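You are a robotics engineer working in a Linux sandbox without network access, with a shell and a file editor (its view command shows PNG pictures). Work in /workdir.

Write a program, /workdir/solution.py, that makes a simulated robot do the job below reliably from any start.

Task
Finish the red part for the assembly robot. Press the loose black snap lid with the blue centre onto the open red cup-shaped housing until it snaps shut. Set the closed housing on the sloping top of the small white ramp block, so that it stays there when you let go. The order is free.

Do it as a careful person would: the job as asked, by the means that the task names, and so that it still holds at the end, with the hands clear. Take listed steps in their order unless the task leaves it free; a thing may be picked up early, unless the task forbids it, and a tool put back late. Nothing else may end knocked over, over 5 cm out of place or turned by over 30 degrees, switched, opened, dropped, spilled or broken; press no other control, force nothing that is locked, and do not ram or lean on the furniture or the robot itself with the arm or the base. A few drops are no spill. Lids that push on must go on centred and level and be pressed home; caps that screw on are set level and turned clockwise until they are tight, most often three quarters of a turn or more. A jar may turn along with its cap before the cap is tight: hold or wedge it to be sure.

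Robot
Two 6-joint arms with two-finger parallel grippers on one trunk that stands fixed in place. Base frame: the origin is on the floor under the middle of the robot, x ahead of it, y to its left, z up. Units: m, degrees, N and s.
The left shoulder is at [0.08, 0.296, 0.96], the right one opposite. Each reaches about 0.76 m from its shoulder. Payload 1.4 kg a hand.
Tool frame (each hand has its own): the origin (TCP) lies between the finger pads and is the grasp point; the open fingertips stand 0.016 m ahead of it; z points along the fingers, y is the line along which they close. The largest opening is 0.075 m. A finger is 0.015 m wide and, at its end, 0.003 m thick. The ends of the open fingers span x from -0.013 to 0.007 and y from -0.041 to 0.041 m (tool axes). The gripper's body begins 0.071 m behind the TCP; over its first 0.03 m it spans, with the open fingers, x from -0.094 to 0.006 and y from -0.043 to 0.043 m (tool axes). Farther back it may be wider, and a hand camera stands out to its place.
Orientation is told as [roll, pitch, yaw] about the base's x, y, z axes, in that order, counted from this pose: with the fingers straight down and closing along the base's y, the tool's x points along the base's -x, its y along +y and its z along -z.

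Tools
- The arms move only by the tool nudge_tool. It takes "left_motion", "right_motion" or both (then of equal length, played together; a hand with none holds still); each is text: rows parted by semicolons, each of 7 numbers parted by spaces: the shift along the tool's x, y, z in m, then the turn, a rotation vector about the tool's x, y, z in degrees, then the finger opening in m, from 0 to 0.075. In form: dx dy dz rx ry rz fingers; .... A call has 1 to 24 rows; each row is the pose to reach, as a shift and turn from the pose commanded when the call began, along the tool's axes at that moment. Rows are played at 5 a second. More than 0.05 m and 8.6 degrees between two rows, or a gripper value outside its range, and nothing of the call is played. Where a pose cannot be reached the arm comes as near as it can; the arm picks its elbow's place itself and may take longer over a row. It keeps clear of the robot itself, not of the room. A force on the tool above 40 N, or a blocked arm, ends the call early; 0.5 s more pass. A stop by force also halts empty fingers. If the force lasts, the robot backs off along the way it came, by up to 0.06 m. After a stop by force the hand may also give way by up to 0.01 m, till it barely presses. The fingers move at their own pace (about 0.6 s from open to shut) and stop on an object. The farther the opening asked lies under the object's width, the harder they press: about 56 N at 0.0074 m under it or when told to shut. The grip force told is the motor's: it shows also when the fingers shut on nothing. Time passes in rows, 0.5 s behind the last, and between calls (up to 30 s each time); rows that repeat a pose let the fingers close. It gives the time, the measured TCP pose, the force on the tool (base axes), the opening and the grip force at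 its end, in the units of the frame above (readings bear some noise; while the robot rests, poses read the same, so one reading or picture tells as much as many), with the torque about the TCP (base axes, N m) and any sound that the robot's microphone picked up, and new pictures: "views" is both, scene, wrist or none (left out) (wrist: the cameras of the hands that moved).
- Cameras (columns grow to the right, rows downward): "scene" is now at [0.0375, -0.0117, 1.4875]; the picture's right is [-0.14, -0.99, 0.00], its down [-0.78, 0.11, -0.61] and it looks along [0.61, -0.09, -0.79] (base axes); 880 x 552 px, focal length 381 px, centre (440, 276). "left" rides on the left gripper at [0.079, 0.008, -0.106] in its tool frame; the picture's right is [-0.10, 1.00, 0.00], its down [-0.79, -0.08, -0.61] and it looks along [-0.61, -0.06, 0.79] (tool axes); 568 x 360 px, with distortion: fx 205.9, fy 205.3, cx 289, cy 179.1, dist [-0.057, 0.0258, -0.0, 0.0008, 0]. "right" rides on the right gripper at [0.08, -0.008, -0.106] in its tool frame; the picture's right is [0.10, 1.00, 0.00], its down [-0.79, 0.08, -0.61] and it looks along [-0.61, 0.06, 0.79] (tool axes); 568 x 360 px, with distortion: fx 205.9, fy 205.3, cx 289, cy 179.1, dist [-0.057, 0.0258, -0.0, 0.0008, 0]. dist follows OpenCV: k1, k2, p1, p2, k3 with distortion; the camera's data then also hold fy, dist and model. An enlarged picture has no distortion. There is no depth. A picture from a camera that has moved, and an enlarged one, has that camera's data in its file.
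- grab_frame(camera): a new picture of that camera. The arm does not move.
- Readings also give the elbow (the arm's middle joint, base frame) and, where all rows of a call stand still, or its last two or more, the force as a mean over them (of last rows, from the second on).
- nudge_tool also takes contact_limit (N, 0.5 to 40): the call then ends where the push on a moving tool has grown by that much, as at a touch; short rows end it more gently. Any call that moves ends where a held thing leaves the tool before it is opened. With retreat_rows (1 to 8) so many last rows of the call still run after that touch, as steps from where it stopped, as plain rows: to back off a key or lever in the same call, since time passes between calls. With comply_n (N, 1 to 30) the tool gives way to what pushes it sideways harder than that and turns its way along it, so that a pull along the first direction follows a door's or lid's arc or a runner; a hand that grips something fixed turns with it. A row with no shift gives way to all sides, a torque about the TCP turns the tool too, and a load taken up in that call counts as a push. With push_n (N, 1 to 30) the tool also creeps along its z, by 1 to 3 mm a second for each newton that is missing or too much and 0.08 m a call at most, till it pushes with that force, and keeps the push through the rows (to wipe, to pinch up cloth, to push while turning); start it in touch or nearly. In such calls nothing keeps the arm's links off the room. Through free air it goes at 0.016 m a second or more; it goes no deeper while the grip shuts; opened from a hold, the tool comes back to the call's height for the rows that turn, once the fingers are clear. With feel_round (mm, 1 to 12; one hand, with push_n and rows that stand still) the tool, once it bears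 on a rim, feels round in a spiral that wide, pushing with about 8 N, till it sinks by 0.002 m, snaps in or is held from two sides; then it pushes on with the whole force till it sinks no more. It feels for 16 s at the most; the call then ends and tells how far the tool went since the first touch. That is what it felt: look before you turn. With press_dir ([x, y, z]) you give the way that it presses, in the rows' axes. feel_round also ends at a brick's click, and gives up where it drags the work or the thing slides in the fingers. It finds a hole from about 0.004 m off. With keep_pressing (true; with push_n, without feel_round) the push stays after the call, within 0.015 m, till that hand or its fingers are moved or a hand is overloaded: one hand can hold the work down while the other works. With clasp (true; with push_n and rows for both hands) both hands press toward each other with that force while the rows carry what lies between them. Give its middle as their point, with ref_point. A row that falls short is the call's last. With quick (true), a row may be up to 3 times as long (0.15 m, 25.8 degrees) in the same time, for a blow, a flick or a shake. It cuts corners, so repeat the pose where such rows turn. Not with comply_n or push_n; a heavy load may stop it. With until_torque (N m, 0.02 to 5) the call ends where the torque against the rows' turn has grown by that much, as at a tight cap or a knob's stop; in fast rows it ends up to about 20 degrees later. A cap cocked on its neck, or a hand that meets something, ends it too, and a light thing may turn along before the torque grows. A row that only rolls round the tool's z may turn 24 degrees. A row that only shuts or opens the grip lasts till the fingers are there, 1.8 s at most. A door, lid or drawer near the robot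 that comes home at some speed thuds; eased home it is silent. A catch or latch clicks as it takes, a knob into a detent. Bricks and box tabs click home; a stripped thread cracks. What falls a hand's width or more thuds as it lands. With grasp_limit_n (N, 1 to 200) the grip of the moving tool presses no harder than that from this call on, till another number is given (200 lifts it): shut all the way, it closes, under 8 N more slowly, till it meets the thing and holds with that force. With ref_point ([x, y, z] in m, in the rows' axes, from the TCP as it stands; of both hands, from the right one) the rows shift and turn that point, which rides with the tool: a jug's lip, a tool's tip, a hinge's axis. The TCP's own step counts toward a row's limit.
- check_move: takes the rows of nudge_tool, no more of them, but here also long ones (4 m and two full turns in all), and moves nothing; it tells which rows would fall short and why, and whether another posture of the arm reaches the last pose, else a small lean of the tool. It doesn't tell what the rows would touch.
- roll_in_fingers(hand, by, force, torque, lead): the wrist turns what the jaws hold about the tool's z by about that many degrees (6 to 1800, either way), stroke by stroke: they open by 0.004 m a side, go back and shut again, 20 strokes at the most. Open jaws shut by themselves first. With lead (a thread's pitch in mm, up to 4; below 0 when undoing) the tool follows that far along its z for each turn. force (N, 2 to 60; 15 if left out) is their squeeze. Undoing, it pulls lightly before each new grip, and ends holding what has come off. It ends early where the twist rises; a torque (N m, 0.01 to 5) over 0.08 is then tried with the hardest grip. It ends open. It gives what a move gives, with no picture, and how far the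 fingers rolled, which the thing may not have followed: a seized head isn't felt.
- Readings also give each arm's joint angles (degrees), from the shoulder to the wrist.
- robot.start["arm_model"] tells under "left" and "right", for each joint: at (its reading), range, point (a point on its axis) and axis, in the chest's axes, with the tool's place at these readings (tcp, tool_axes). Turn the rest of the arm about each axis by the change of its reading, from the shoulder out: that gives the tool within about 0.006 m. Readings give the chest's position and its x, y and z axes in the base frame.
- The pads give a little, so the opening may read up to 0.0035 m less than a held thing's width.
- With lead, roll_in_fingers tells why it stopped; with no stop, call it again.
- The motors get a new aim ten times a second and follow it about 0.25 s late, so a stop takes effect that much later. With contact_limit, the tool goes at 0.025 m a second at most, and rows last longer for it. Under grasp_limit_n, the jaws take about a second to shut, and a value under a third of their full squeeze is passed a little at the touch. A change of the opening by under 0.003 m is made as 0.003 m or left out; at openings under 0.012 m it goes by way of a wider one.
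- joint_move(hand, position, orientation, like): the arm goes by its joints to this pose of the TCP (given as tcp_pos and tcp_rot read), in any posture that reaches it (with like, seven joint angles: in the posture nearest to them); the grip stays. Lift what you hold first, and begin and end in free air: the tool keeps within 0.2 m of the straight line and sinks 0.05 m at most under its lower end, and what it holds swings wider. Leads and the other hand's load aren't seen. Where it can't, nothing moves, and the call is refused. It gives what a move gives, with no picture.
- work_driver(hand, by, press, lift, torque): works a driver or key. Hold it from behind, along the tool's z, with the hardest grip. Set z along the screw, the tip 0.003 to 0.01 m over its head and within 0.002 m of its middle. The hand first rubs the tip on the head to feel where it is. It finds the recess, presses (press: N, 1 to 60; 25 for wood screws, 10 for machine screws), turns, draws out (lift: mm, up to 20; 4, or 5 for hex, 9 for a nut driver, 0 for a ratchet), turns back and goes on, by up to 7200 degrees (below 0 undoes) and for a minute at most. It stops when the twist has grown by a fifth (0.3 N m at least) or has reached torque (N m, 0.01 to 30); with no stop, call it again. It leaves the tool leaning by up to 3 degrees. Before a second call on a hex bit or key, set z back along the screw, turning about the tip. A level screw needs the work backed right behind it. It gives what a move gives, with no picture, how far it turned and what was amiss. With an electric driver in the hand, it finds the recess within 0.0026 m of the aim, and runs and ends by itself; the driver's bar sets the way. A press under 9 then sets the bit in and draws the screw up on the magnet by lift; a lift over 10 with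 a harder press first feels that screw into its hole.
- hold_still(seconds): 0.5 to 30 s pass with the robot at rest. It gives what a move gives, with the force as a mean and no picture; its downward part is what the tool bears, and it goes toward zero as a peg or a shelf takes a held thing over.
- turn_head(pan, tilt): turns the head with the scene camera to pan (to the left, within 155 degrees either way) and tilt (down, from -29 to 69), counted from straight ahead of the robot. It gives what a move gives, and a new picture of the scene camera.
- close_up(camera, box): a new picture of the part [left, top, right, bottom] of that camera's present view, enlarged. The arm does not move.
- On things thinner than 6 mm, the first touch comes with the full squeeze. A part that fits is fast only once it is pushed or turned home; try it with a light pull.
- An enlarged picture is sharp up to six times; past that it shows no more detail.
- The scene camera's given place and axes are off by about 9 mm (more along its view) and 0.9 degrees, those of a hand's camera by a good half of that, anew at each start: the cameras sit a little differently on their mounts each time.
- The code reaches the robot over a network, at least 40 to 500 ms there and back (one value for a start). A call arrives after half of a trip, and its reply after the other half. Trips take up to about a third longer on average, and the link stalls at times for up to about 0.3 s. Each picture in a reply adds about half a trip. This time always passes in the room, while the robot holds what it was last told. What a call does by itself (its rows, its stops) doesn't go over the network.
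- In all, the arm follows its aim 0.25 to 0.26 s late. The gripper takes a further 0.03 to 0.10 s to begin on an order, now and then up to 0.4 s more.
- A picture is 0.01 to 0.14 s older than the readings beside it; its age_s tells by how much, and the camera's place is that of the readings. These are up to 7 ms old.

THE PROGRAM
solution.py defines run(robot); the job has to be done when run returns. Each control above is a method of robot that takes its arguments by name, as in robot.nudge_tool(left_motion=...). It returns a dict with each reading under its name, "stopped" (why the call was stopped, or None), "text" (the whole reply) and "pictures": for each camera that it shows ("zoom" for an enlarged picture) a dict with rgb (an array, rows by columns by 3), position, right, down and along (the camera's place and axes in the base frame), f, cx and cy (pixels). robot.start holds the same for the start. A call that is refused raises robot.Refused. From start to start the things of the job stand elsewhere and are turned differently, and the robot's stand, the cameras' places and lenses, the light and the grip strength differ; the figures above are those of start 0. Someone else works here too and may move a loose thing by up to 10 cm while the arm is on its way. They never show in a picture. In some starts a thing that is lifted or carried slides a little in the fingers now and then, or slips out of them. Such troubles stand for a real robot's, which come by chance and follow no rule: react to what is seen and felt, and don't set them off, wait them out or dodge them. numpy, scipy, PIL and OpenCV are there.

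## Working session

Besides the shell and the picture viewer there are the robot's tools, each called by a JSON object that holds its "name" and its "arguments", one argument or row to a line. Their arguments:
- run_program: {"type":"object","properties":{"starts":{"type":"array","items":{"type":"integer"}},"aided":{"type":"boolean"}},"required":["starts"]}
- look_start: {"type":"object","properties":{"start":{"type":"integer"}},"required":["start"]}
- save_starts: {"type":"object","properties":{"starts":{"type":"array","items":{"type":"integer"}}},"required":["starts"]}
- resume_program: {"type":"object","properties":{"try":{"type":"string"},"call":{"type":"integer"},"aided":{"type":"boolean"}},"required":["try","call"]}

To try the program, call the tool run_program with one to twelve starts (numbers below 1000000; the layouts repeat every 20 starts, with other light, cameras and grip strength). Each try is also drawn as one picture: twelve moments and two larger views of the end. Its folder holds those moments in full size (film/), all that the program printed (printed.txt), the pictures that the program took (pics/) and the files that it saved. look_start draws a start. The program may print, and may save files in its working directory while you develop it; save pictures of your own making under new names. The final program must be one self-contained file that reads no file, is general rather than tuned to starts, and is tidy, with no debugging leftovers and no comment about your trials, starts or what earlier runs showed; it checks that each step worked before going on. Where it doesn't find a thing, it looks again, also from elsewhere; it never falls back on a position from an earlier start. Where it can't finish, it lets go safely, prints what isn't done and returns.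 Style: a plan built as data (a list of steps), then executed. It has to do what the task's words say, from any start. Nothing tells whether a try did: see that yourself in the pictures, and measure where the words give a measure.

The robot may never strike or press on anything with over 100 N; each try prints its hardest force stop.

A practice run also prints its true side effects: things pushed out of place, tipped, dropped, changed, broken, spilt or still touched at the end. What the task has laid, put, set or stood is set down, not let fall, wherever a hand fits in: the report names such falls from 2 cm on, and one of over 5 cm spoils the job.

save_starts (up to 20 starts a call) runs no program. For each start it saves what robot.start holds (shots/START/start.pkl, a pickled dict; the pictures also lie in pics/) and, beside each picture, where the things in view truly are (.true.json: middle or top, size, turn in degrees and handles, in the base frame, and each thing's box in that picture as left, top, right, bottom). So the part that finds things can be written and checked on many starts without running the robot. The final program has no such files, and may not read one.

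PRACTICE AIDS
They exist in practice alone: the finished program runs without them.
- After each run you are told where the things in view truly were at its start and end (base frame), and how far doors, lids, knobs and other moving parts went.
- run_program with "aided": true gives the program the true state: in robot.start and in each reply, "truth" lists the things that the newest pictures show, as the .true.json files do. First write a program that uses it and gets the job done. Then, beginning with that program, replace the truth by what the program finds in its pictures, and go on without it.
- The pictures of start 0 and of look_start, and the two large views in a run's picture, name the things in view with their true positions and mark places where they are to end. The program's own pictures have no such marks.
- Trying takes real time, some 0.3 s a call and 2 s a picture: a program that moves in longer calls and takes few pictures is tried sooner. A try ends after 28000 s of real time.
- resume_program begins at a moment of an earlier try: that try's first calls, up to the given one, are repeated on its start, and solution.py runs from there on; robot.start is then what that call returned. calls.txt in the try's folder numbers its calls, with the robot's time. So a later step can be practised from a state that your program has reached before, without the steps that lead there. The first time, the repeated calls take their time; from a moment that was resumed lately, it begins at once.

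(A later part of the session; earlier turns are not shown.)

```bash
cd /workdir && cat job.py
```

```text
# ---------------------------------------------------------------- choosing how to hold a part

SEAT = {HOUSING: Pose(UP * LID_HOME * MM), SPOT: Pose((0, 0, 0)),
        RAMP: Pose(MM * np.array([5.0, -4.0, ramp_top(5.0)]), turn((0, RAMP_SLOPE, 0)))}
SHORT_OF_LIP = Pose((-0.0105, 0, 0))
GRIP_HEIGHT = {LID: 0.0046, HOUSING: 0.011, CLOSED: 0.012}      # of the fingertips above the part's foot
TILTS = (28, 31, 25, 34, 22, 37, 40, 43, 46, 49, 53, 57)        # of the fingers against the part's axis
SWINGS = (0, 10, -10, 20, -20, 30, -30, 45, -45)                # of the hand about the part's axis
LEANS = {HOUSING: (0,), SPOT: (0,), RAMP: (0, 4, 8, 12, 16, 20)}    # of the load against its seat
SNAP_FORCE = 22.0
AMPLE_ROOM = 0.015
AMPLE_REACH, LEAST_REACH = 0.014, 0.002
PRESS_REACH = 0.006                                             # more reach to spare for pressing
DETOUR_COST = 2.5


def gaps(points, radii, others):
    """For each of the other parts, how near these balls come to it."""
    return [((pose.inverse() @ points @ shape.hull[:, :3].T + shape.hull[:, 3]).max(1) - radii).min()
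            for shape, pose in others]


def parts_but(places, part):
    return [(shape, pose) for shape, pose in places.items() if shape not in (part, SPOT)]


def stance(hand, place, grip, others, spare, force=0.0):
    """The best way round to hold a part at that place, with reach to spare: a cost, and the tool's pose or None."""
    arm, (points, radii) = hand.arm, hand_balls(READY)
    heading = arm.heading(place.p) - np.degrees(np.arctan2(-grip.R[0, 1], grip.R[1, 1]))
    options = []
    for swing in SWINGS:
        tool = Pose(place.p, turn_onto(UP, place.axis) @ turn(UP * (heading + swing))) @ grip
        rooms = np.array(gaps(tool @ points, radii, others) + [(tool @ points[-1])[2] - radii[-1] - BENCH_Z])
        if rooms.min() > 0:
            options.append((abs(swing) / 15 + 400 * np.maximum(AMPLE_ROOM - rooms, 0).sum(), tool))
    for cost, tool in sorted(options, key=lambda option: option[0])[:4]:
        joints = hand.joints_for(tool.shifted(arm.outward(place.p) * spare + UP * 0.015))
        if joints is not None and arm.stray(joints, arm.lag_for(joints, tool.R @ TIP, -UP * force)) < LONGEST_LAG:
            return cost, tool
    return np.inf, None


def seating(hand, part, onto, places, grip, spare, force=0.0):
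    """The same on the part's seat. On a far ramp it may come down leaning, on the near edge of its foot."""
    seat = places[onto] @ (SEAT[onto] @ SHORT_OF_LIP if onto is RAMP else SEAT[onto])
    spare = spare + PRESS_REACH * (onto is HOUSING)
    for lean in LEANS[onto]:
        leaning = Pose(seat.p + seat.axis * FLANGE_RADIUS * MM * np.sin(np.radians(lean)),
                       turn(np.cross(hand.arm.outward(seat.p), UP) * lean) @ seat.R)
        cost, tool = stance(hand, leaning, grip, parts_but(places, part), spare, force)
        if tool:
            return cost + lean / 4, tool
    return np.inf, None


def grasp_for(hand, part, onto, places, spare_here, spare_there):
    """The grasp that suits both the part's place and its seat: a cost, and the tool's pose or None."""
    best, force = (np.inf, None), SNAP_FORCE * (onto is HOUSING)
    for tilt in TILTS:
        bias = abs(tilt - TILTS[0]) / (4 if onto is HOUSING else 8)
        if bias < best[0]:
            R = tool_turn(0, tilt)
            grip = Pose(UP * GRIP_HEIGHT[part] - R @ TIP, R)
            cost, tool = stance(hand, places[part], grip, parts_but(places, part), spare_here)
            if tool:
                cost += bias + seating(hand, part, onto, places, grip, spare_there, force)[0]
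            if cost < best[0]:
                best = cost, tool
    return best


# ---------------------------------------------------------------- the job

Step = namedtuple("Step", "action hand part onto")
Landing = namedtuple("Landing", "off_centre off_level aimed_gap widest_gap")

ROUNDS = 14
LANDING_TRIES = 20
TRAVEL_HEIGHT = 0.075
CARRY_HEIGHT = {LID: 0.038, HOUSING: 0.02, CLOSED: 0.02}
GRIP_SLACK = {LID: 0.0012, HOUSING: 0.003, CLOSED: 0.003}
LANDING = {HOUSING: Landing(0.0014, 3.2, 0.0012, 0.0037), RAMP: Landing(0.0022, 6.0, 0.001, 0.003)}
HEAD_AIMS = ((5, 50), (25, 50), (-20, 50), (5, 62))
PUSHES = (8, 6, 2, 2, 2, 2, 2, 2)
HOME_GAP = 0.0009


class Job:
    def __init__(self, robot):
        self.robot = robot
        self.head = Eye(robot)
        self.hands = [Hand(robot, side) for side in ("left", "right")]
        self.places = {}
        self.snapped = False
        self.spare = AMPLE_REACH
        self.aim = None

    @property
    def body(self):
        return CLOSED if self.snapped else HOUSING

    def on_ramp(self):
        if CLOSED not in self.places or RAMP not in self.places:
            return False
        seat, housing = self.places[RAMP] @ SEAT[RAMP], self.places[CLOSED]
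        return np.linalg.norm(housing.p - seat.p) < 0.015 and angle_between(housing.axis, seat.axis) < 10

    # -------- looking

    def viewpoints(self):
        for pan, tilt in HEAD_AIMS:
            self.head.whole = self.head.take(self.robot.turn_head(pan=pan, tilt=tilt))
            yield self.head
        self.robot.turn_head(pan=HEAD_AIMS[0][0], tilt=HEAD_AIMS[0][1])
        for hand in self.hands:
            for heading in (10, -30):
                hand.travel(hand.arm.station(heading, 0.34, 10))
                hand.overview()
                yield hand
            self.park(hand)

    def survey(self):
        """Parks the arms and finds the parts, from one viewpoint after another."""
        wanted = (RAMP, CLOSED) if self.snapped else (RAMP, HOUSING, LID)
        earlier, self.places = self.places, {}
        for hand in self.hands:
            self.park(hand)
        for eye in self.viewpoints():
            for part in wanted:
                if part not in self.places:
                    self.find(eye, part, earlier.get(part))
            if len(self.places) == len(wanted):
                for hand in self.hands:
                    self.park(hand)
                self.head.overview()
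                return
        missing = " and the ".join(NAME[part] for part in wanted if part not in self.places)
        self.places = {part: pose for part, pose in earlier.items() if part is RAMP}
        raise Trouble(f"the {missing} cannot be seen")

    def find(self, eye, part, earlier):
        """Looks closely at each likely place; the height of what a part stands on gives its range."""
        guesses, middle = patches(eye.whole, part)[:4], UP * PATCH[part][1]
        if part is RAMP and earlier and all(np.linalg.norm(guess.p - earlier.p) > 0.03 for guess in guesses):
            guesses.append(Pose((*earlier.p[:2], BENCH_Z)))
        under = {LID: HOUSING, CLOSED: RAMP}.get(part)
        if under in self.places:
            on_top = self.places[under] @ SEAT[under]
            shown = eye.whole.at_height(eye.whole.project(on_top @ middle), BENCH_Z + middle[2])
            guesses = [on_top if np.linalg.norm((guess.p - shown)[:2]) < 0.03 else guess for guess in guesses]
        best = GOOD_FIT[part]
        for guess in guesses:
            view = eye.close_up(guess @ part.cloud, 0.03)
            seen, share = eye.spot(view, part, guess, 0.03, any_turn=part is RAMP)
            if share >= best:
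                place = view.at_height(view.project(seen.p), guess.p[2])
                best, self.places[part] = share, Pose(place, turn_onto(seen.axis, guess.axis) @ seen.R)

    def hiding(self, hand, part):
        """The parts that may stand in front of this one, as the hand's camera sees them."""
        def distance(pose):
            return np.linalg.norm(pose.p - hand.whole.pose.p)

        things = [(shape, pose) for shape, pose in parts_but(self.places, part)
                  if shape is not hand.load and 0.06 < distance(pose) < distance(self.places[part]) - 0.03]
        return things + ([(hand.load, hand.load_pose)] if hand.load else [])

    def refind(self, hand, part, radius, view=None):
        guess = self.places[part]
        view = view or hand.close_up(guess @ part.cloud, radius)
        seen, share = hand.spot(view, part, guess, radius, self.hiding(hand, part))
        if share < GOOD_FIT[part]:
            raise Trouble(f"the {NAME[part]} is not where it was")
        self.places[part] = hand.level_by(seen, guess.axis)

    def arrive(self, hand, part):
        """Takes the first close looks at a part. What the estimate was off by, the others are off by too.

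        A large error means that the part has been moved, unless it is the same as before the last survey:
        then it lies in the cameras.
        """
        guess = self.places[part]
        try:
            self.refind(hand, part, 0.035)
        except Trouble:
            if hand.load:
                raise
            self.refind(hand, part, 0.07)
        self.refind(hand, part, 0.012)
        error = self.places[part].p - guess.p
        DBGSAY("ARRIVE", NAME[part], (error * 1000).round(0))
        large = np.linalg.norm(error) > 0.04 or abs(error[2]) > 0.022
        if large and all(np.linalg.norm(error - earlier) > 0.015 for earlier in hand.large_errors):
            hand.large_errors.append(error)
            raise Trouble(f"the {NAME[part]} seems to have been moved")
        for other in self.places:
            if other is not part:
                self.places[other] = self.places[other].shifted(error)

    def check_load(self, hand, view=None):
        """Sees how the load sits in the fingers now."""
        shape, guess = LID_TOP if hand.load is LID else hand.load, hand.load_pose
        seen, share = hand.spot(view or hand.close_up(guess @ shape.cloud, 0.008), shape, guess, 0.008)
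        if share < FAIR_FIT:
            raise Trouble(f"the {NAME[hand.load]} has shifted in the fingers")
        hand.held = hand.pose.inverse() @ seen

    def sight(self, hand, onto):
        """How far the load is off centre, off level and above its seat, from one picture of both."""
        points = np.vstack([self.places[onto] @ onto.cloud, hand.load_pose @ hand.load.cloud])
        view = hand.close_up(points, 0.005)
        self.check_load(hand, view)
        self.refind(hand, onto, 0.008, view)
        DBGSIGHT(self, hand, onto)
        load, aim = hand.load_pose, self.places[onto] @ self.aim
        return np.linalg.norm((load.p - aim.p)[:2]), angle_between(load.axis, aim.axis), load.p[2] - aim.p[2]

    # -------- planning

    def transfer(self, part, onto, places, spare):
        """The cost of taking a part to its seat, and that transfer with the best hand for it."""
        costs = [grasp_for(hand, part, onto, places, spare, spare)[0] + 10 * hand.arm.reach(places[onto].p)
                 for hand in self.hands]
        return min(costs), (self.hands[np.argmin(costs)], part, onto)

    def route(self, places, spare):
        """The cost and the list of the transfers that finish the job from these places."""
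        legs = [self.transfer(CLOSED, RAMP, {CLOSED: places[self.body], RAMP: places[RAMP]}, spare)]
        if not self.snapped:
            legs.insert(0, self.transfer(LID, HOUSING, places, spare))
        return sum(cost for cost, _ in legs), [move for _, move in legs]

    def free_spots(self, hands):
        """Bare places on the bench, well clear of the parts, the handiest for these hands first."""
        others = parts_but(self.places, None)
        spots = [spot for spot in bare_places(self.head.whole)
                 if all(np.linalg.norm(spot.p - pose.p) > 0.09 for _, pose in others)]
        return sorted(spots, key=lambda spot: max(hand.arm.reach(spot.p) for hand in hands))

    def best_route(self, spare):
        """Straight, or after the housing or the lid has been moved to where both hands reach it well."""
        cost, moves = self.route(self.places, spare)
        spots = self.free_spots(self.hands)[:8]
        for part in (CLOSED,) if self.snapped else (HOUSING, LID):
            for spot in spots:
                rest_cost, rest = self.route({**self.places, part: spot}, spare)
                if rest_cost + DETOUR_COST < cost:
                    first_cost, first = self.transfer(part, SPOT, {**self.places, SPOT: spot}, spare)
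                    if first_cost < np.inf:
                        cost, moves, self.places[SPOT] = rest_cost + DETOUR_COST, [first, *rest], spot
                if rest_cost < np.inf:
                    break
        return moves if cost < np.inf else None

    def clearing(self, part):
        """A transfer that only takes this part to a free spot."""
        for spot in self.free_spots(self.hands)[:8]:
            self.places[SPOT] = spot
            cost, move = self.transfer(part, SPOT, self.places, LEAST_REACH)
            if cost < np.inf:
                return [move]
        return None

    def plan(self):
        """The steps to take next."""
        if self.on_ramp():
            return []
        if not self.snapped and np.linalg.norm((self.places[LID].p - self.places[HOUSING].p)[:2]) < 0.038:
            moves = self.clearing(LID)
        else:
            moves = self.best_route(self.spare) or self.best_route(LEAST_REACH) or self.clearing(self.body)
        if not moves:
            raise Trouble("the parts are out of reach")
        finish = {SPOT: self.set_down, HOUSING: self.press_home, RAMP: self.set_on_ramp}
        return [Step(action, hand, part, onto) for hand, part, onto in moves
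                for action in (self.pick, finish[onto], self.review)]

    # -------- moves that the steps share

    def rise(self, hand):
        short = BENCH_Z + TRAVEL_HEIGHT - hand.tip[2]
        if short > 0.008:
            hand.travel(hand.pose.shifted(UP * short))

    def park(self, hand):
        home = hand.arm.station(40, 0.25, 0)
        if np.linalg.norm(home.p - hand.pose.p) > 0.03:
            self.rise(hand)
            hand.opening = WIDE
            hand.travel(home)

    def reachable(self, tool, part):
        if not tool:
            self.spare += 0.005
            raise Trouble(f"the {NAME[part]} is hard to reach")
        return tool

    def seated(self, hand, onto):
        """The tool's pose with the load on its seat; that is the aim from now on."""
        tools = (seating(hand, hand.load, onto, self.places, hand.held.inverse(), spare)[1]
                 for spare in (AMPLE_REACH / 2, LEAST_REACH))
        tool = self.reachable(next(filter(None, tools), None), onto)
        self.aim = self.places[onto].inverse() @ tool @ hand.held
        DBGSAY("AIM", NAME[onto], "lean", round(angle_between(self.aim.axis, SEAT[onto].axis), 1))
        return tool

    def carry(self, hand, onto, rise):
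        """Takes the load to above its seat, as low as the parts on the way allow."""
        goal, others = self.seated(hand, onto).shifted(UP * rise), parts_but(self.places, hand.load)
        points, radii = hand_balls(hand.width)
        foot = hand.held @ hand.load.cloud[::6]
        points, radii = np.vstack([points, foot]), np.r_[radii, np.zeros(len(foot))]
        for height in self.places[RAMP].p[2] + np.arange(CARRY_HEIGHT[hand.load], 0.07, 0.005):
            start, end = (pose.shifted(UP * max(height - (pose @ hand.held).p[2], least))
                          for pose, least in ((hand.pose, 0.012), (goal, 0.0)))
            way = [start.toward(end, part) for part in np.linspace(0, 1, 15)]
            if all(min(gaps(pose @ points, radii, others)) > 0.01 for pose in way):
                break
        hand.travel(start, stride=0.012)
        self.check_load(hand)
        hand.travel(end, stride=0.02)
        self.check_load(hand)

    def landings(self, hand, onto):
        """Lowers the load to its seat, anew after each miss; yields the gap whenever it is there, centred and level."""
        limit = LANDING[onto]
        self.arrive(hand, onto)
        hand.travel(self.seated(hand, onto).shifted(UP * 0.018), stride=0.012)
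        self.sight(hand, onto)
        for _ in range(LANDING_TRIES):
            self.seated(hand, onto)
            aim = self.places[onto] @ self.aim
            R = turn_onto(hand.load_pose.axis, aim.axis) @ hand.pose.R
            hand.go(Pose(aim.p + UP * 0.01 - R @ hand.held.p, R), near=0.003, stride=0.01)
            off_centre, off_level, gap = self.sight(hand, onto)
            for _ in range(5):
                if off_centre > limit.off_centre or off_level > limit.off_level:
                    break
                if gap < limit.widest_gap:
                    yield gap
                else:
                    hand.sink(gap - limit.aimed_gap)
                off_centre, off_level, gap = self.sight(hand, onto)
            if gap < 0.006:
                hand.sink(-0.007)
                self.sight(hand, onto)
        raise Trouble(f"the {NAME[hand.load]} does not come down on the middle of the {NAME[onto]}")

    def push(self, hand):
        """Presses the lid harder and harder, as far as the arm can; tells whether it has snapped home."""
        point, pushed = hand.load_pose.p, 0.0
        hand.sounds.clear()
        try:
            for force in PUSHES:
                more = hand.arm.lag_for(hand.joints, point - hand.pose.p, -UP * force)
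                if hand.heard("snap") or hand.arm.stray(hand.joints, hand.lag + more) > LONGEST_LAG:
                    break
                hand.lean_on(point, -UP * force)
                pushed += force
            hand.lean_on(point, UP * pushed)
        finally:
            self.snapped = hand.heard("snap")
        DBGSAY("PUSH", pushed, self.snapped)
        return self.snapped

    def holds_fast(self, hand):
        """Tries the lid with a light pull: the housing comes along if it has snapped home."""
        height = hand.pose.p[2]
        hand.sink(-0.012)
        self.places[HOUSING] = self.places[HOUSING].shifted(UP * (hand.pose.p[2] - height) / 2)
        self.snapped = self.sight(hand, HOUSING)[2] < 2 * HOME_GAP and hand.pose.p[2] > height + 0.005
        if self.snapped:
            hand.touch_down()
        return self.snapped

    def release(self, hand, part, place):
        """Opens the fingers, draws them back, and sees that the part has stayed."""
        self.places[part] = place
        hand.ease()
        hand.set_fingers(READY)
        hand.travel(hand.pose.shifted(-0.04 * hand.pose.axis), stride=0.012)
        self.refind(hand, part, 0.015)

    # -------- the steps

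    def pick(self, hand, part, onto):
        def grasp():
            return self.reachable(grasp_for(hand, part, onto, self.places, LEAST_REACH, self.spare)[1]
                                  or grasp_for(hand, part, onto, self.places, LEAST_REACH, LEAST_REACH)[1], part)

        over = part.cloud[:, 2].max() - GRIP_HEIGHT[part]
        if not hand.knows_camera:
            hand.learn_camera()
        hand.travel(grasp().shifted(UP * (over + 0.045)))
        self.arrive(hand, part)
        grip = self.places[part].inverse() @ grasp()
        hand.opening = READY
        hand.travel(self.places[part] @ grip.shifted(UP * (over + 0.012)), stride=0.015)
        self.refind(hand, part, 0.015)
        hand.go(self.places[part] @ grip.shifted(UP * 0.004), stride=0.01)
        for _ in range(10):
            self.refind(hand, part, 0.008)
            miss = self.places[part] @ (UP * GRIP_HEIGHT[part]) - hand.tip
            DBGSAY("GRIPMISS", (miss * 1000).round(1))
            if np.linalg.norm(miss[:2]) < 0.002 and abs(miss[2]) < GRIP_SLACK[part]:
                break
            hand.creep(miss, least=np.array([0.001, 0.8 * GRIP_SLACK[part], 0.001]))
        else:
            raise Trouble(f"the fingers do not settle round the {NAME[part]}")
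        hand.set_fingers(SHUT)
        if not hand.grips:
            raise Trouble(f"the fingers missed the {NAME[part]}")
        hand.load, hand.held = part, hand.pose.inverse() @ self.places[part]
        self.check_load(hand)

    def set_down(self, hand, part, onto):
        self.carry(hand, onto, 0.018)
        hand.touch_down()
        self.check_load(hand)
        self.release(hand, part, Pose(hand.load_pose.p))

    def press_home(self, hand, part, onto):
        self.carry(hand, onto, 0.02)
        for gap in self.landings(hand, onto):
            if self.push(hand) or (gap < HOME_GAP and self.holds_fast(hand)):
                break
        DBGSIGHT2(self, hand, onto, 'AFTER')
        del self.places[LID], self.places[HOUSING]
        self.release(hand, CLOSED, Pose(hand.load_pose.p - SEAT[HOUSING].p))

    def set_on_ramp(self, hand, part, onto):
        self.carry(hand, onto, 0.03)
        next(self.landings(hand, onto))
        self.release(hand, part, self.places[onto] @ SEAT[onto])
        DBGSAY("ONRAMP", (((self.places[RAMP] @ SEAT[RAMP]).inverse() @ self.places[CLOSED].p) * 1000).round(1))
        if not self.on_ramp():
            raise Trouble("the closed housing has not stayed on the ramp")

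    def review(self, hand, part, onto):
        """With the hands clear, sees that everything stands where the plan has it."""
        expected = self.places
        self.survey()
        errors = [(pose.p - expected[thing].p)[:2] for thing, pose in self.places.items()]
        DBGSAY("REVIEW", *((e * 1000).round(0) for e in errors))
        if np.linalg.norm(np.ptp(errors, axis=0)) > 0.03:
            raise Trouble("a part has been moved")
        if onto is RAMP and not self.on_ramp():
            raise Trouble("the closed housing has not stayed on the ramp")

    # -------- after a failed step

    def put_aside(self, hand):
        hand.ease()
        self.head.overview()
        for spot in self.free_spots([hand]):
            self.places[SPOT] = Pose((*spot.p[:2], self.places[RAMP].p[2]))
            if seating(hand, hand.load, SPOT, self.places, hand.held.inverse(), AMPLE_REACH)[1]:
                return self.set_down(hand, hand.load, SPOT)

    def let_go(self, hand):
        """Puts down whatever the hand still holds, on a free spot if there is one, and opens the fingers."""
        if hand.load is LID and self.snapped:
            hand.load = None
        for _ in range(2):
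            if hand.load and hand.grips:
                with suppress(Trouble):
                    self.put_aside(hand)
        if hand.load and hand.grips:
            hand.touch_down()
        hand.load = None
        if hand.opening == SHUT and hand.width > 0.005:
            hand.ease()
            hand.set_fingers(READY)


def run(robot):
    job = Job(robot)
    for _ in range(ROUNDS):
        try:
            for hand in job.hands:
                job.let_go(hand)
            job.survey()
            plan = job.plan()
            DBGSAY("PLAN", [(s.hand.name[0], NAME.get(s.part), NAME.get(s.onto)) for s in plan[::3]])
            for action, hand, part, onto in plan:
                DBGSAY("STEP", action.__name__, hand.name, NAME.get(part), NAME.get(onto))
                action(hand, part, onto)
            if job.on_ramp():
                print("Done: the lid is snapped shut and the closed housing stands on the ramp.")
                return
        except (Trouble, robot.Refused) as trouble:
            DBGSAY("TROUBLE", trouble)
            print(f"A step failed: {trouble}.")
    for hand in job.hands:
        with suppress(Trouble, robot.Refused):
            job.let_go(hand)
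            job.park(hand)
    print("Not done:", "the closed housing is not seen to stand on the ramp." if job.snapped
          else "the lid is not snapped shut, and the housing is not on the ramp.")
```

```bash
cd /workdir && cat hand.py arm.py
```

```text
# ---------------------------------------------------------------- eyes and hands

TIP = np.array([0.0062, 0.0, 0.0155])      # midway between the corners of the fingertips, in the tool's frame
TIP_HALF_THICKNESS = 0.0013
FINE_JOINTS = [0, 1, 3]
WIDE, READY, SHUT = 0.075, 0.056, 0.0
FINGERTIP_STATIONS = ((5, 0.33), (-10, 0.34), (-22, 0.36), (-3, 0.38), (15, 0.37), (-30, 0.4))
ROWS = 24
LONGEST_LAG = 0.105                        # an aim farther from the tool than this counts as a blocked arm


def hand_balls(opening):
    """Centres and radii of balls that fill out the fingers and the gripper's body; the camera comes last."""
    finger = MM * np.array([(4, 14, 2), (-4, 14, 2), (3, 0, 3), (-18, 0, 3), (2, -15, 4), (-16, -15, 4),
                            (-34, -15, 4), (2, -35, 4), (-27, -35, 4), (-56, -35, 4)])
    balls = [(x, side * (opening / 2 + radius), z, radius) for x, z, radius in finger for side in (-1, 1)]
    balls += [(x, y, -0.085, 0.015) for x in (-0.08, -0.04, 0) for y in (-0.03, 0, 0.03)]
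    balls = np.array(balls + [(0.05, 0, -0.13, 0.015), (0.088, 0, -0.118, 0.026)])
    return balls[:, :3], balls[:, 3]


class Trouble(Exception):
    """A step did not work; the robot lets go, looks again and plans anew."""


class Eye:
    """A camera that finds the parts."""

    name = "scene"
    lean = 1.5

    def __init__(self, robot):
        self.robot = robot
        self.whole = View(robot.start["pictures"][self.name])

    def take(self, reply):
        return View(next(iter(reply["pictures"].values())))

    def overview(self):
        self.whole = self.take(self.robot.grab_frame(camera=self.name))

    def close_up(self, points, margin):
        pixels = self.whole.project(points)
        border = margin * self.whole.scale(points.mean(0))
        low, high = pixels.min(0) - border, pixels.max(0) + border
        size = np.clip(high - low, self.whole.size / 6, self.whole.size)
        corner = np.clip((low + high - size) / 2, 0, self.whole.size - size)
        return self.take(self.robot.close_up(camera=self.name, box=[int(v) for v in (*corner, *(corner + size))]))

    def spot(self, view, shape, guess, radius, before=(), any_turn=False):
        """The shape's pose near the guess and how well it fits; `before` lists shapes and poses that may hide it."""
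        covers = [cover(view, other.cloud, pose) for other, pose in before]
        pose, share = locate(view, shape, guess, radius, self.lean, any_turn, covers)
        DBG(view, [(shape, pose)], share, NAME.get(shape, "lid top"))
        return pose, share


class Hand(Eye):
    """An arm with its gripper and camera. `pose` is the tool's pose as read, put right by what the camera saw."""

    lean = 6.0

    def __init__(self, robot, side):
        self.name = side
        super().__init__(robot)
        self.arm = Arm(robot.start, side)
        self.lag = np.zeros(6)
        self.reply = robot.start
        self.mount = self.read().inverse() @ self.whole.pose
        self.skew = np.eye(3)
        self.knows_camera = False
        self.large_errors = []
        self.opening = WIDE
        self.load = self.held = None
        self.sounds = []
        self.note(robot.start)

    def read(self):
        rpy = Rotation.from_euler("xyz", self.reply[self.name + "_tcp_rot"], degrees=True)
        return Pose(self.reply[self.name + "_tcp_pos"], rpy.as_matrix() @ FINGERS_DOWN)

    def note(self, reply=None):
        if reply:
            self.reply = reply
            self.sounds.append(str(reply.get("heard")))
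        self.pose = self.read() @ Pose((0, 0, 0), self.skew)
        self.width = self.reply[self.name + "_gripper_width"]
        self.joints = np.array(self.reply[self.name + "_joint angles"])[JOINTS]
        self.whole.pose = self.pose @ self.mount

    def take(self, reply):
        if self.name + "_tcp_pos" in reply:
            self.note(reply)
        view = super().take(reply)
        view.pose = self.pose @ self.mount
        return view

    @property
    def tip(self):
        return self.pose @ TIP

    @property
    def load_pose(self):
        return self.pose @ self.held

    @property
    def grips(self):
        return self.opening == SHUT and 0.033 < self.width < 0.047

    def heard(self, word):
        return any(word in sound for sound in self.sounds)

    def joints_for(self, goal):
        step = self.read().inverse() @ Pose(goal.p, goal.R @ self.skew.T)
        return self.arm.solve(self.arm.state(self.joints)[0] @ step, self.joints)

    def play(self, steps):
        """Plays these shifts of the motors' aim, told in the tool's frame, in as few calls as may be."""
        origin = Pose((0, 0, 0))
        for first in range(0, len(steps), ROWS):
            rows = [origin.inverse() @ step for step in steps[first:first + ROWS]]
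            text = ";".join(" ".join(f"{v:.5f}" for v in (*row.p, *turn_of(row.R), self.opening)) for row in rows)
            self.note(self.robot.nudge_tool(**{self.name + "_motion": text}))
            origin = origin @ rows[-1]
            if self.reply["stopped"]:
                self.lag = np.zeros(6)
                raise Trouble(f"the {self.name} hand was stopped: {self.reply['stopped']}")

    def drive(self, change, stride=0.035, hold=0, loaded=False):
        """Shifts the motors' aim by these angles, in a straight line, and keeps track of how far each joint lags."""
        before, aim = self.joints, self.joints + self.lag
        way = self.arm.line(aim, aim + change, stride)
        self.play(way + way[-1:] * hold)
        self.lag = aim + change - self.joints
        DBGMOVE(self, change)
        if self.load and not self.grips:
            raise Trouble(f"the {NAME[self.load]} has left the {self.name} hand")
        if not loaded:
            moved = self.joints - before
            self.lag += 0.5 * (np.abs(moved) > 0.35) * (np.sign(moved) * FRICTION - self.lag)

    def advance(self, angles, stride=0.035, loaded=False):
        """Turns the joints by these angles, allowing for their friction; the others are left at ease."""
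        way = np.sign(angles)
        self.drive(angles + way * np.maximum(FRICTION, way * self.lag) - self.lag, stride, loaded=loaded)

    def go(self, goal, near=0.006, stride=0.035):
        """Moves straight through free air."""
        for _ in range(2):
            joints = self.joints_for(goal)
            if joints is None:
                raise Trouble(f"the {self.name} hand cannot reach its goal")
            angles = joints - self.joints
            self.advance(angles * (np.abs(angles) > LEAST_TURN), stride)
            DBGMISS(self, goal.p)
            miss = np.linalg.norm(goal.p - self.pose.p)
            if miss > 0.018 and goal.p[2] < self.pose.p[2] + 0.01:
                self.ease()
                raise Trouble(f"the {self.name} hand was held up")
            if miss < near:
                return

    def travel(self, goal, stride=0.035):
        """Moves through free air, with the fingers leaning as much farther outward as the reach needs."""
        across = np.cross(self.arm.outward(goal.p), UP)
        for lean in range(0, 45, 4):
            R = turn(across * lean) @ goal.R
            leaning = Pose(goal @ TIP - R @ TIP, R)
            if self.joints_for(leaning.shifted(self.arm.outward(goal.p) * 0.012)) is not None:
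                break
        self.go(leaning, stride=stride)

    def creep(self, shift, least):
        """Shifts the fingertips finely, by one joint for each direction: base, shoulder and wrist."""
        rates = self.arm.state(self.joints)[1][:, FINE_JOINTS]
        rates = rates[:3] + np.cross(rates[3:].T, self.tip - self.pose.p).T
        turns = np.linalg.solve(rates, shift)
        angles = np.zeros(6)
        angles[FINE_JOINTS] = np.degrees(turns) * (np.abs(turns) * np.linalg.norm(rates, axis=0) > least)
        self.advance(angles, stride=0.008)

    def sink(self, depth):
        """Lowers the hand by the shoulder alone, which keeps it from straying sideways."""
        rate = self.arm.state(self.joints)[1][2, SHOULDER]
        self.advance(np.eye(6)[SHOULDER] * np.degrees(-depth / rate), stride=0.004, loaded=depth > 0)

    def touch_down(self):
        """Lowers the load until something bears it, so that the hand sinks no farther."""
        patience = 6
        for _ in range(40):
            height = self.pose.p[2]
            self.sink(0.003)
            patience = 3 if height - self.pose.p[2] > 0.0012 else patience - 1
            if patience == 0:
                return
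        raise Trouble(f"the {self.name} hand found nothing to set its load on")

    def lean_on(self, point, force):
        """Changes the push of the hand at that point by this force, and leaves its pose as it is."""
        self.drive(self.arm.lag_for(self.joints, point - self.pose.p, force), stride=0.01, hold=1, loaded=True)

    def ease(self):
        self.drive(-self.lag, stride=0.01, loaded=True)

    def set_fingers(self, opening):
        self.opening, self.load = opening, None
        self.drive(np.zeros(6), hold=2)

    def fingertip_error(self):
        """How far from their true place the camera sees the two open fingertips, or None if it doesn't."""
        span = np.array([0, self.width / 2 + TIP_HALF_THICKNESS, 0])
        tips = self.pose @ np.array([TIP - span, TIP + span])
        view = self.close_up(tips, 0.02)
        scale = view.scale(tips[0])
        grid = np.dstack(np.meshgrid(*map(np.arange, view.size))).astype(float)
        grey, rays = view.rgb[..., :2].sum(2), []
        for tip in tips:
            pixel = view.project(tip)
            ahead = unit(view.project(tip + self.pose.R @ (MM, 0, 0)) - pixel)
            near = np.linalg.norm(grid - pixel, axis=2) < 0.022 * scale
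            dark, light = np.percentile(grey[near], (2, 60))
            mask = near & (grey < (dark + light) / 2)
            _, labels, stats, _ = cv2.connectedComponentsWithStats(mask.astype(np.uint8))
            if light < 1.4 * dark or len(stats) < 2:
                return None
            finger = grid[labels == 1 + np.argmax(stats[1:, cv2.CC_STAT_AREA])]
            reach = finger @ ahead
            end = finger[reach > reach.max() - 0.7 * MM * scale].mean(0)
            rays.append(view.ray(end + ahead * (reach.max() - end @ ahead)) @ self.pose.R)
        ranges = np.linalg.lstsq(np.column_stack([-rays[0], rays[1]]), 2 * span, rcond=None)[0]
        seen = self.mount.p + ranges[:, None] * np.array(rays)
        DBG(view, [], 0, f"tips {((seen.mean(0) - TIP) * 1000).round(1)} {((seen[1] - seen[0] - 2 * span) * 1000).round(1)}")
        return seen.mean(0) - TIP if np.linalg.norm(seen[1] - seen[0] - 2 * span) < 0.003 else None

    def learn_camera(self):
        """Finds the camera's true place on the hand, from two looks at the fingertips that agree."""
        errors = []
        for heading, reach in FINGERTIP_STATIONS:
            self.travel(self.arm.station(heading, reach, 0))
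            error = self.fingertip_error()
            if error is None:
                continue
            if any(np.linalg.norm(error - other) < 0.0015 for other in errors):
                self.mount, self.knows_camera = self.mount.shifted(-error), True
                return self.note()
            errors.append(error)
        raise Trouble(f"the {self.name} camera does not see the fingertips well")

    def level_by(self, seen, axis):
        """Takes the hand's true lean from a part whose axis is known; gives that part's corrected pose."""
        in_tool = self.pose.inverse() @ seen
        skew = self.read().R.T @ turn_onto(seen.axis, axis) @ self.pose.R
        if np.linalg.norm(turn_of(skew)) < 12:
            self.skew = skew
            self.note()
        return self.pose @ in_tool


# ---------------------------------------------------------------- the arms

FINGERS_DOWN = np.diag([-1.0, 1.0, -1.0])
JOINTS = [0, 1, 3, 4, 5, 6]
STIFFNESS = np.radians([80, 80, 80, 40, 10, 10])          # N m for a degree of lag
FRICTION = np.array([0.15, 0.8, 0.55, 0.4, 0.22, 0.33])   # degrees by which a moving joint lags
LEAST_TURN = np.array([0.05, 0.15, 0.15, 0.15, 0.15, 0.15])
STRAIGHT_ELBOW = 15.0
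SHOULDER, ELBOW, WRIST = 1, 2, 3
ELBOW_PACE = 0.1                                          # most that the elbow's leverage may change in a row


def tool_turn(heading, tilt):
    """Fingers that close level and lean outward along the heading."""
    return turn(UP * heading) @ turn((0, -tilt, 0)) @ FINGERS_DOWN


class Arm:
    """The kinematics of an arm, from the robot's own description of it."""

    def __init__(self, start, side):
        model = start["arm_model"][side]
        self.zero, self.limits, points, self.axes = (np.array(model[key], float)[JOINTS]
                                                     for key in ("at", "range", "point", "axis"))
        self.limits += (2, -2)
        self.limits[2, 0] = STRAIGHT_ELBOW
        self.axes = unit(self.axes)
        self.points = points + start["chest position"]
        self.length = np.linalg.norm(np.diff(points[SHOULDER:WRIST + 1], axis=0), axis=1).sum()
        self.tool = Pose(np.add(model["tcp"], start["chest position"]),
                         Rotation.from_matrix(np.transpose(model["tool_axes"])).as_matrix())

    def state(self, joints):
        """The tool's pose, and how it shifts (m) and turns (rad) for a radian of each joint."""
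        link, points, axes = Pose((0, 0, 0)), [], []
        for point, axis, angle in zip(self.points, self.axes, joints - self.zero):
            points.append(link @ point)
            axes.append(link.R @ axis)
            R = turn(axis * angle)
            link = link @ Pose(point - R @ point, R)
        tool = link @ self.tool
        return tool, np.hstack([np.cross(axes, tool.p - np.array(points)), axes]).T

    def solve(self, goal, joints):
        """The joint angles for a pose of the tool, or None where it is out of reach."""
        errors = [np.inf] * 3
        while len(errors) < 33:
            tool, rates = self.state(joints)
            miss = np.r_[goal.p - tool.p, np.radians(turn_of(goal.R @ tool.R.T))]
            errors.append(np.linalg.norm(miss))
            if errors[-1] < 5e-5:
                return joints
            if errors[-1] > 0.95 * errors[-4]:
                break
            step = np.degrees(np.linalg.solve(rates.T @ rates + 1e-5 * np.eye(6), rates.T @ miss))
            joints = np.clip(joints + step / max(1, np.abs(step).max() / 20), *self.limits.T)
        return None

    def line(self, start, end, stride):
        """Rows for a straight move between two postures; they get shorter as the elbow nears straight."""
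        origin, goal = self.state(start)[0], self.state(end)[0]
        step, parts = origin.inverse() @ goal, np.linspace(0, 1, 41)
        wrist = self.tool.inverse() @ self.points[WRIST]
        spans = np.linalg.norm([origin.toward(goal, part) @ wrist - self.points[SHOULDER] for part in parts], axis=1)
        bends = np.sqrt(np.maximum(1 - (spans / self.length) ** 2, 0) + 0.005)
        even = max(np.linalg.norm(step.p) / stride, np.linalg.norm(turn_of(step.R)) / 7, 0.5) / 40
        rows = np.r_[0, np.cumsum(np.maximum(np.abs(np.diff(1 / bends)) / ELBOW_PACE, even))]
        marks = np.linspace(0, rows[-1], int(np.ceil(rows[-1])) + 1)[1:]
        return [Pose((0, 0, 0)).toward(step, part) for part in np.interp(marks, rows, parts)]

    def lag_for(self, joints, lever, force):
        """By how much the soft joints must be aimed ahead to push with this force, at `lever` from the TCP."""
        return self.state(joints)[1].T @ np.r_[force, np.cross(lever, force)] / STIFFNESS

    def stray(self, joints, lag):
        """How far the aim lies from the tool under that lag."""
        return np.linalg.norm(self.state(joints + lag)[0].p - self.state(joints)[0].p)

    def reach(self, point):
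        return np.linalg.norm((point - self.points[0])[:2])

    def outward(self, point):
        return unit((point - self.points[0]) * (1, 1, 0))

    def heading(self, point):
        x, y, _ = self.outward(point)
        return np.degrees(np.arctan2(y, x))

    def station(self, heading, reach, tilt):
        """A pose well above the bench; the heading counts away from the other arm."""
        heading *= np.sign(self.points[0, 1])
        place = self.points[0] * (1, 1, 0) + turn(UP * heading) @ (reach, 0, BENCH_Z + 0.115)
        return Pose(place, tool_turn(heading, tilt))
```

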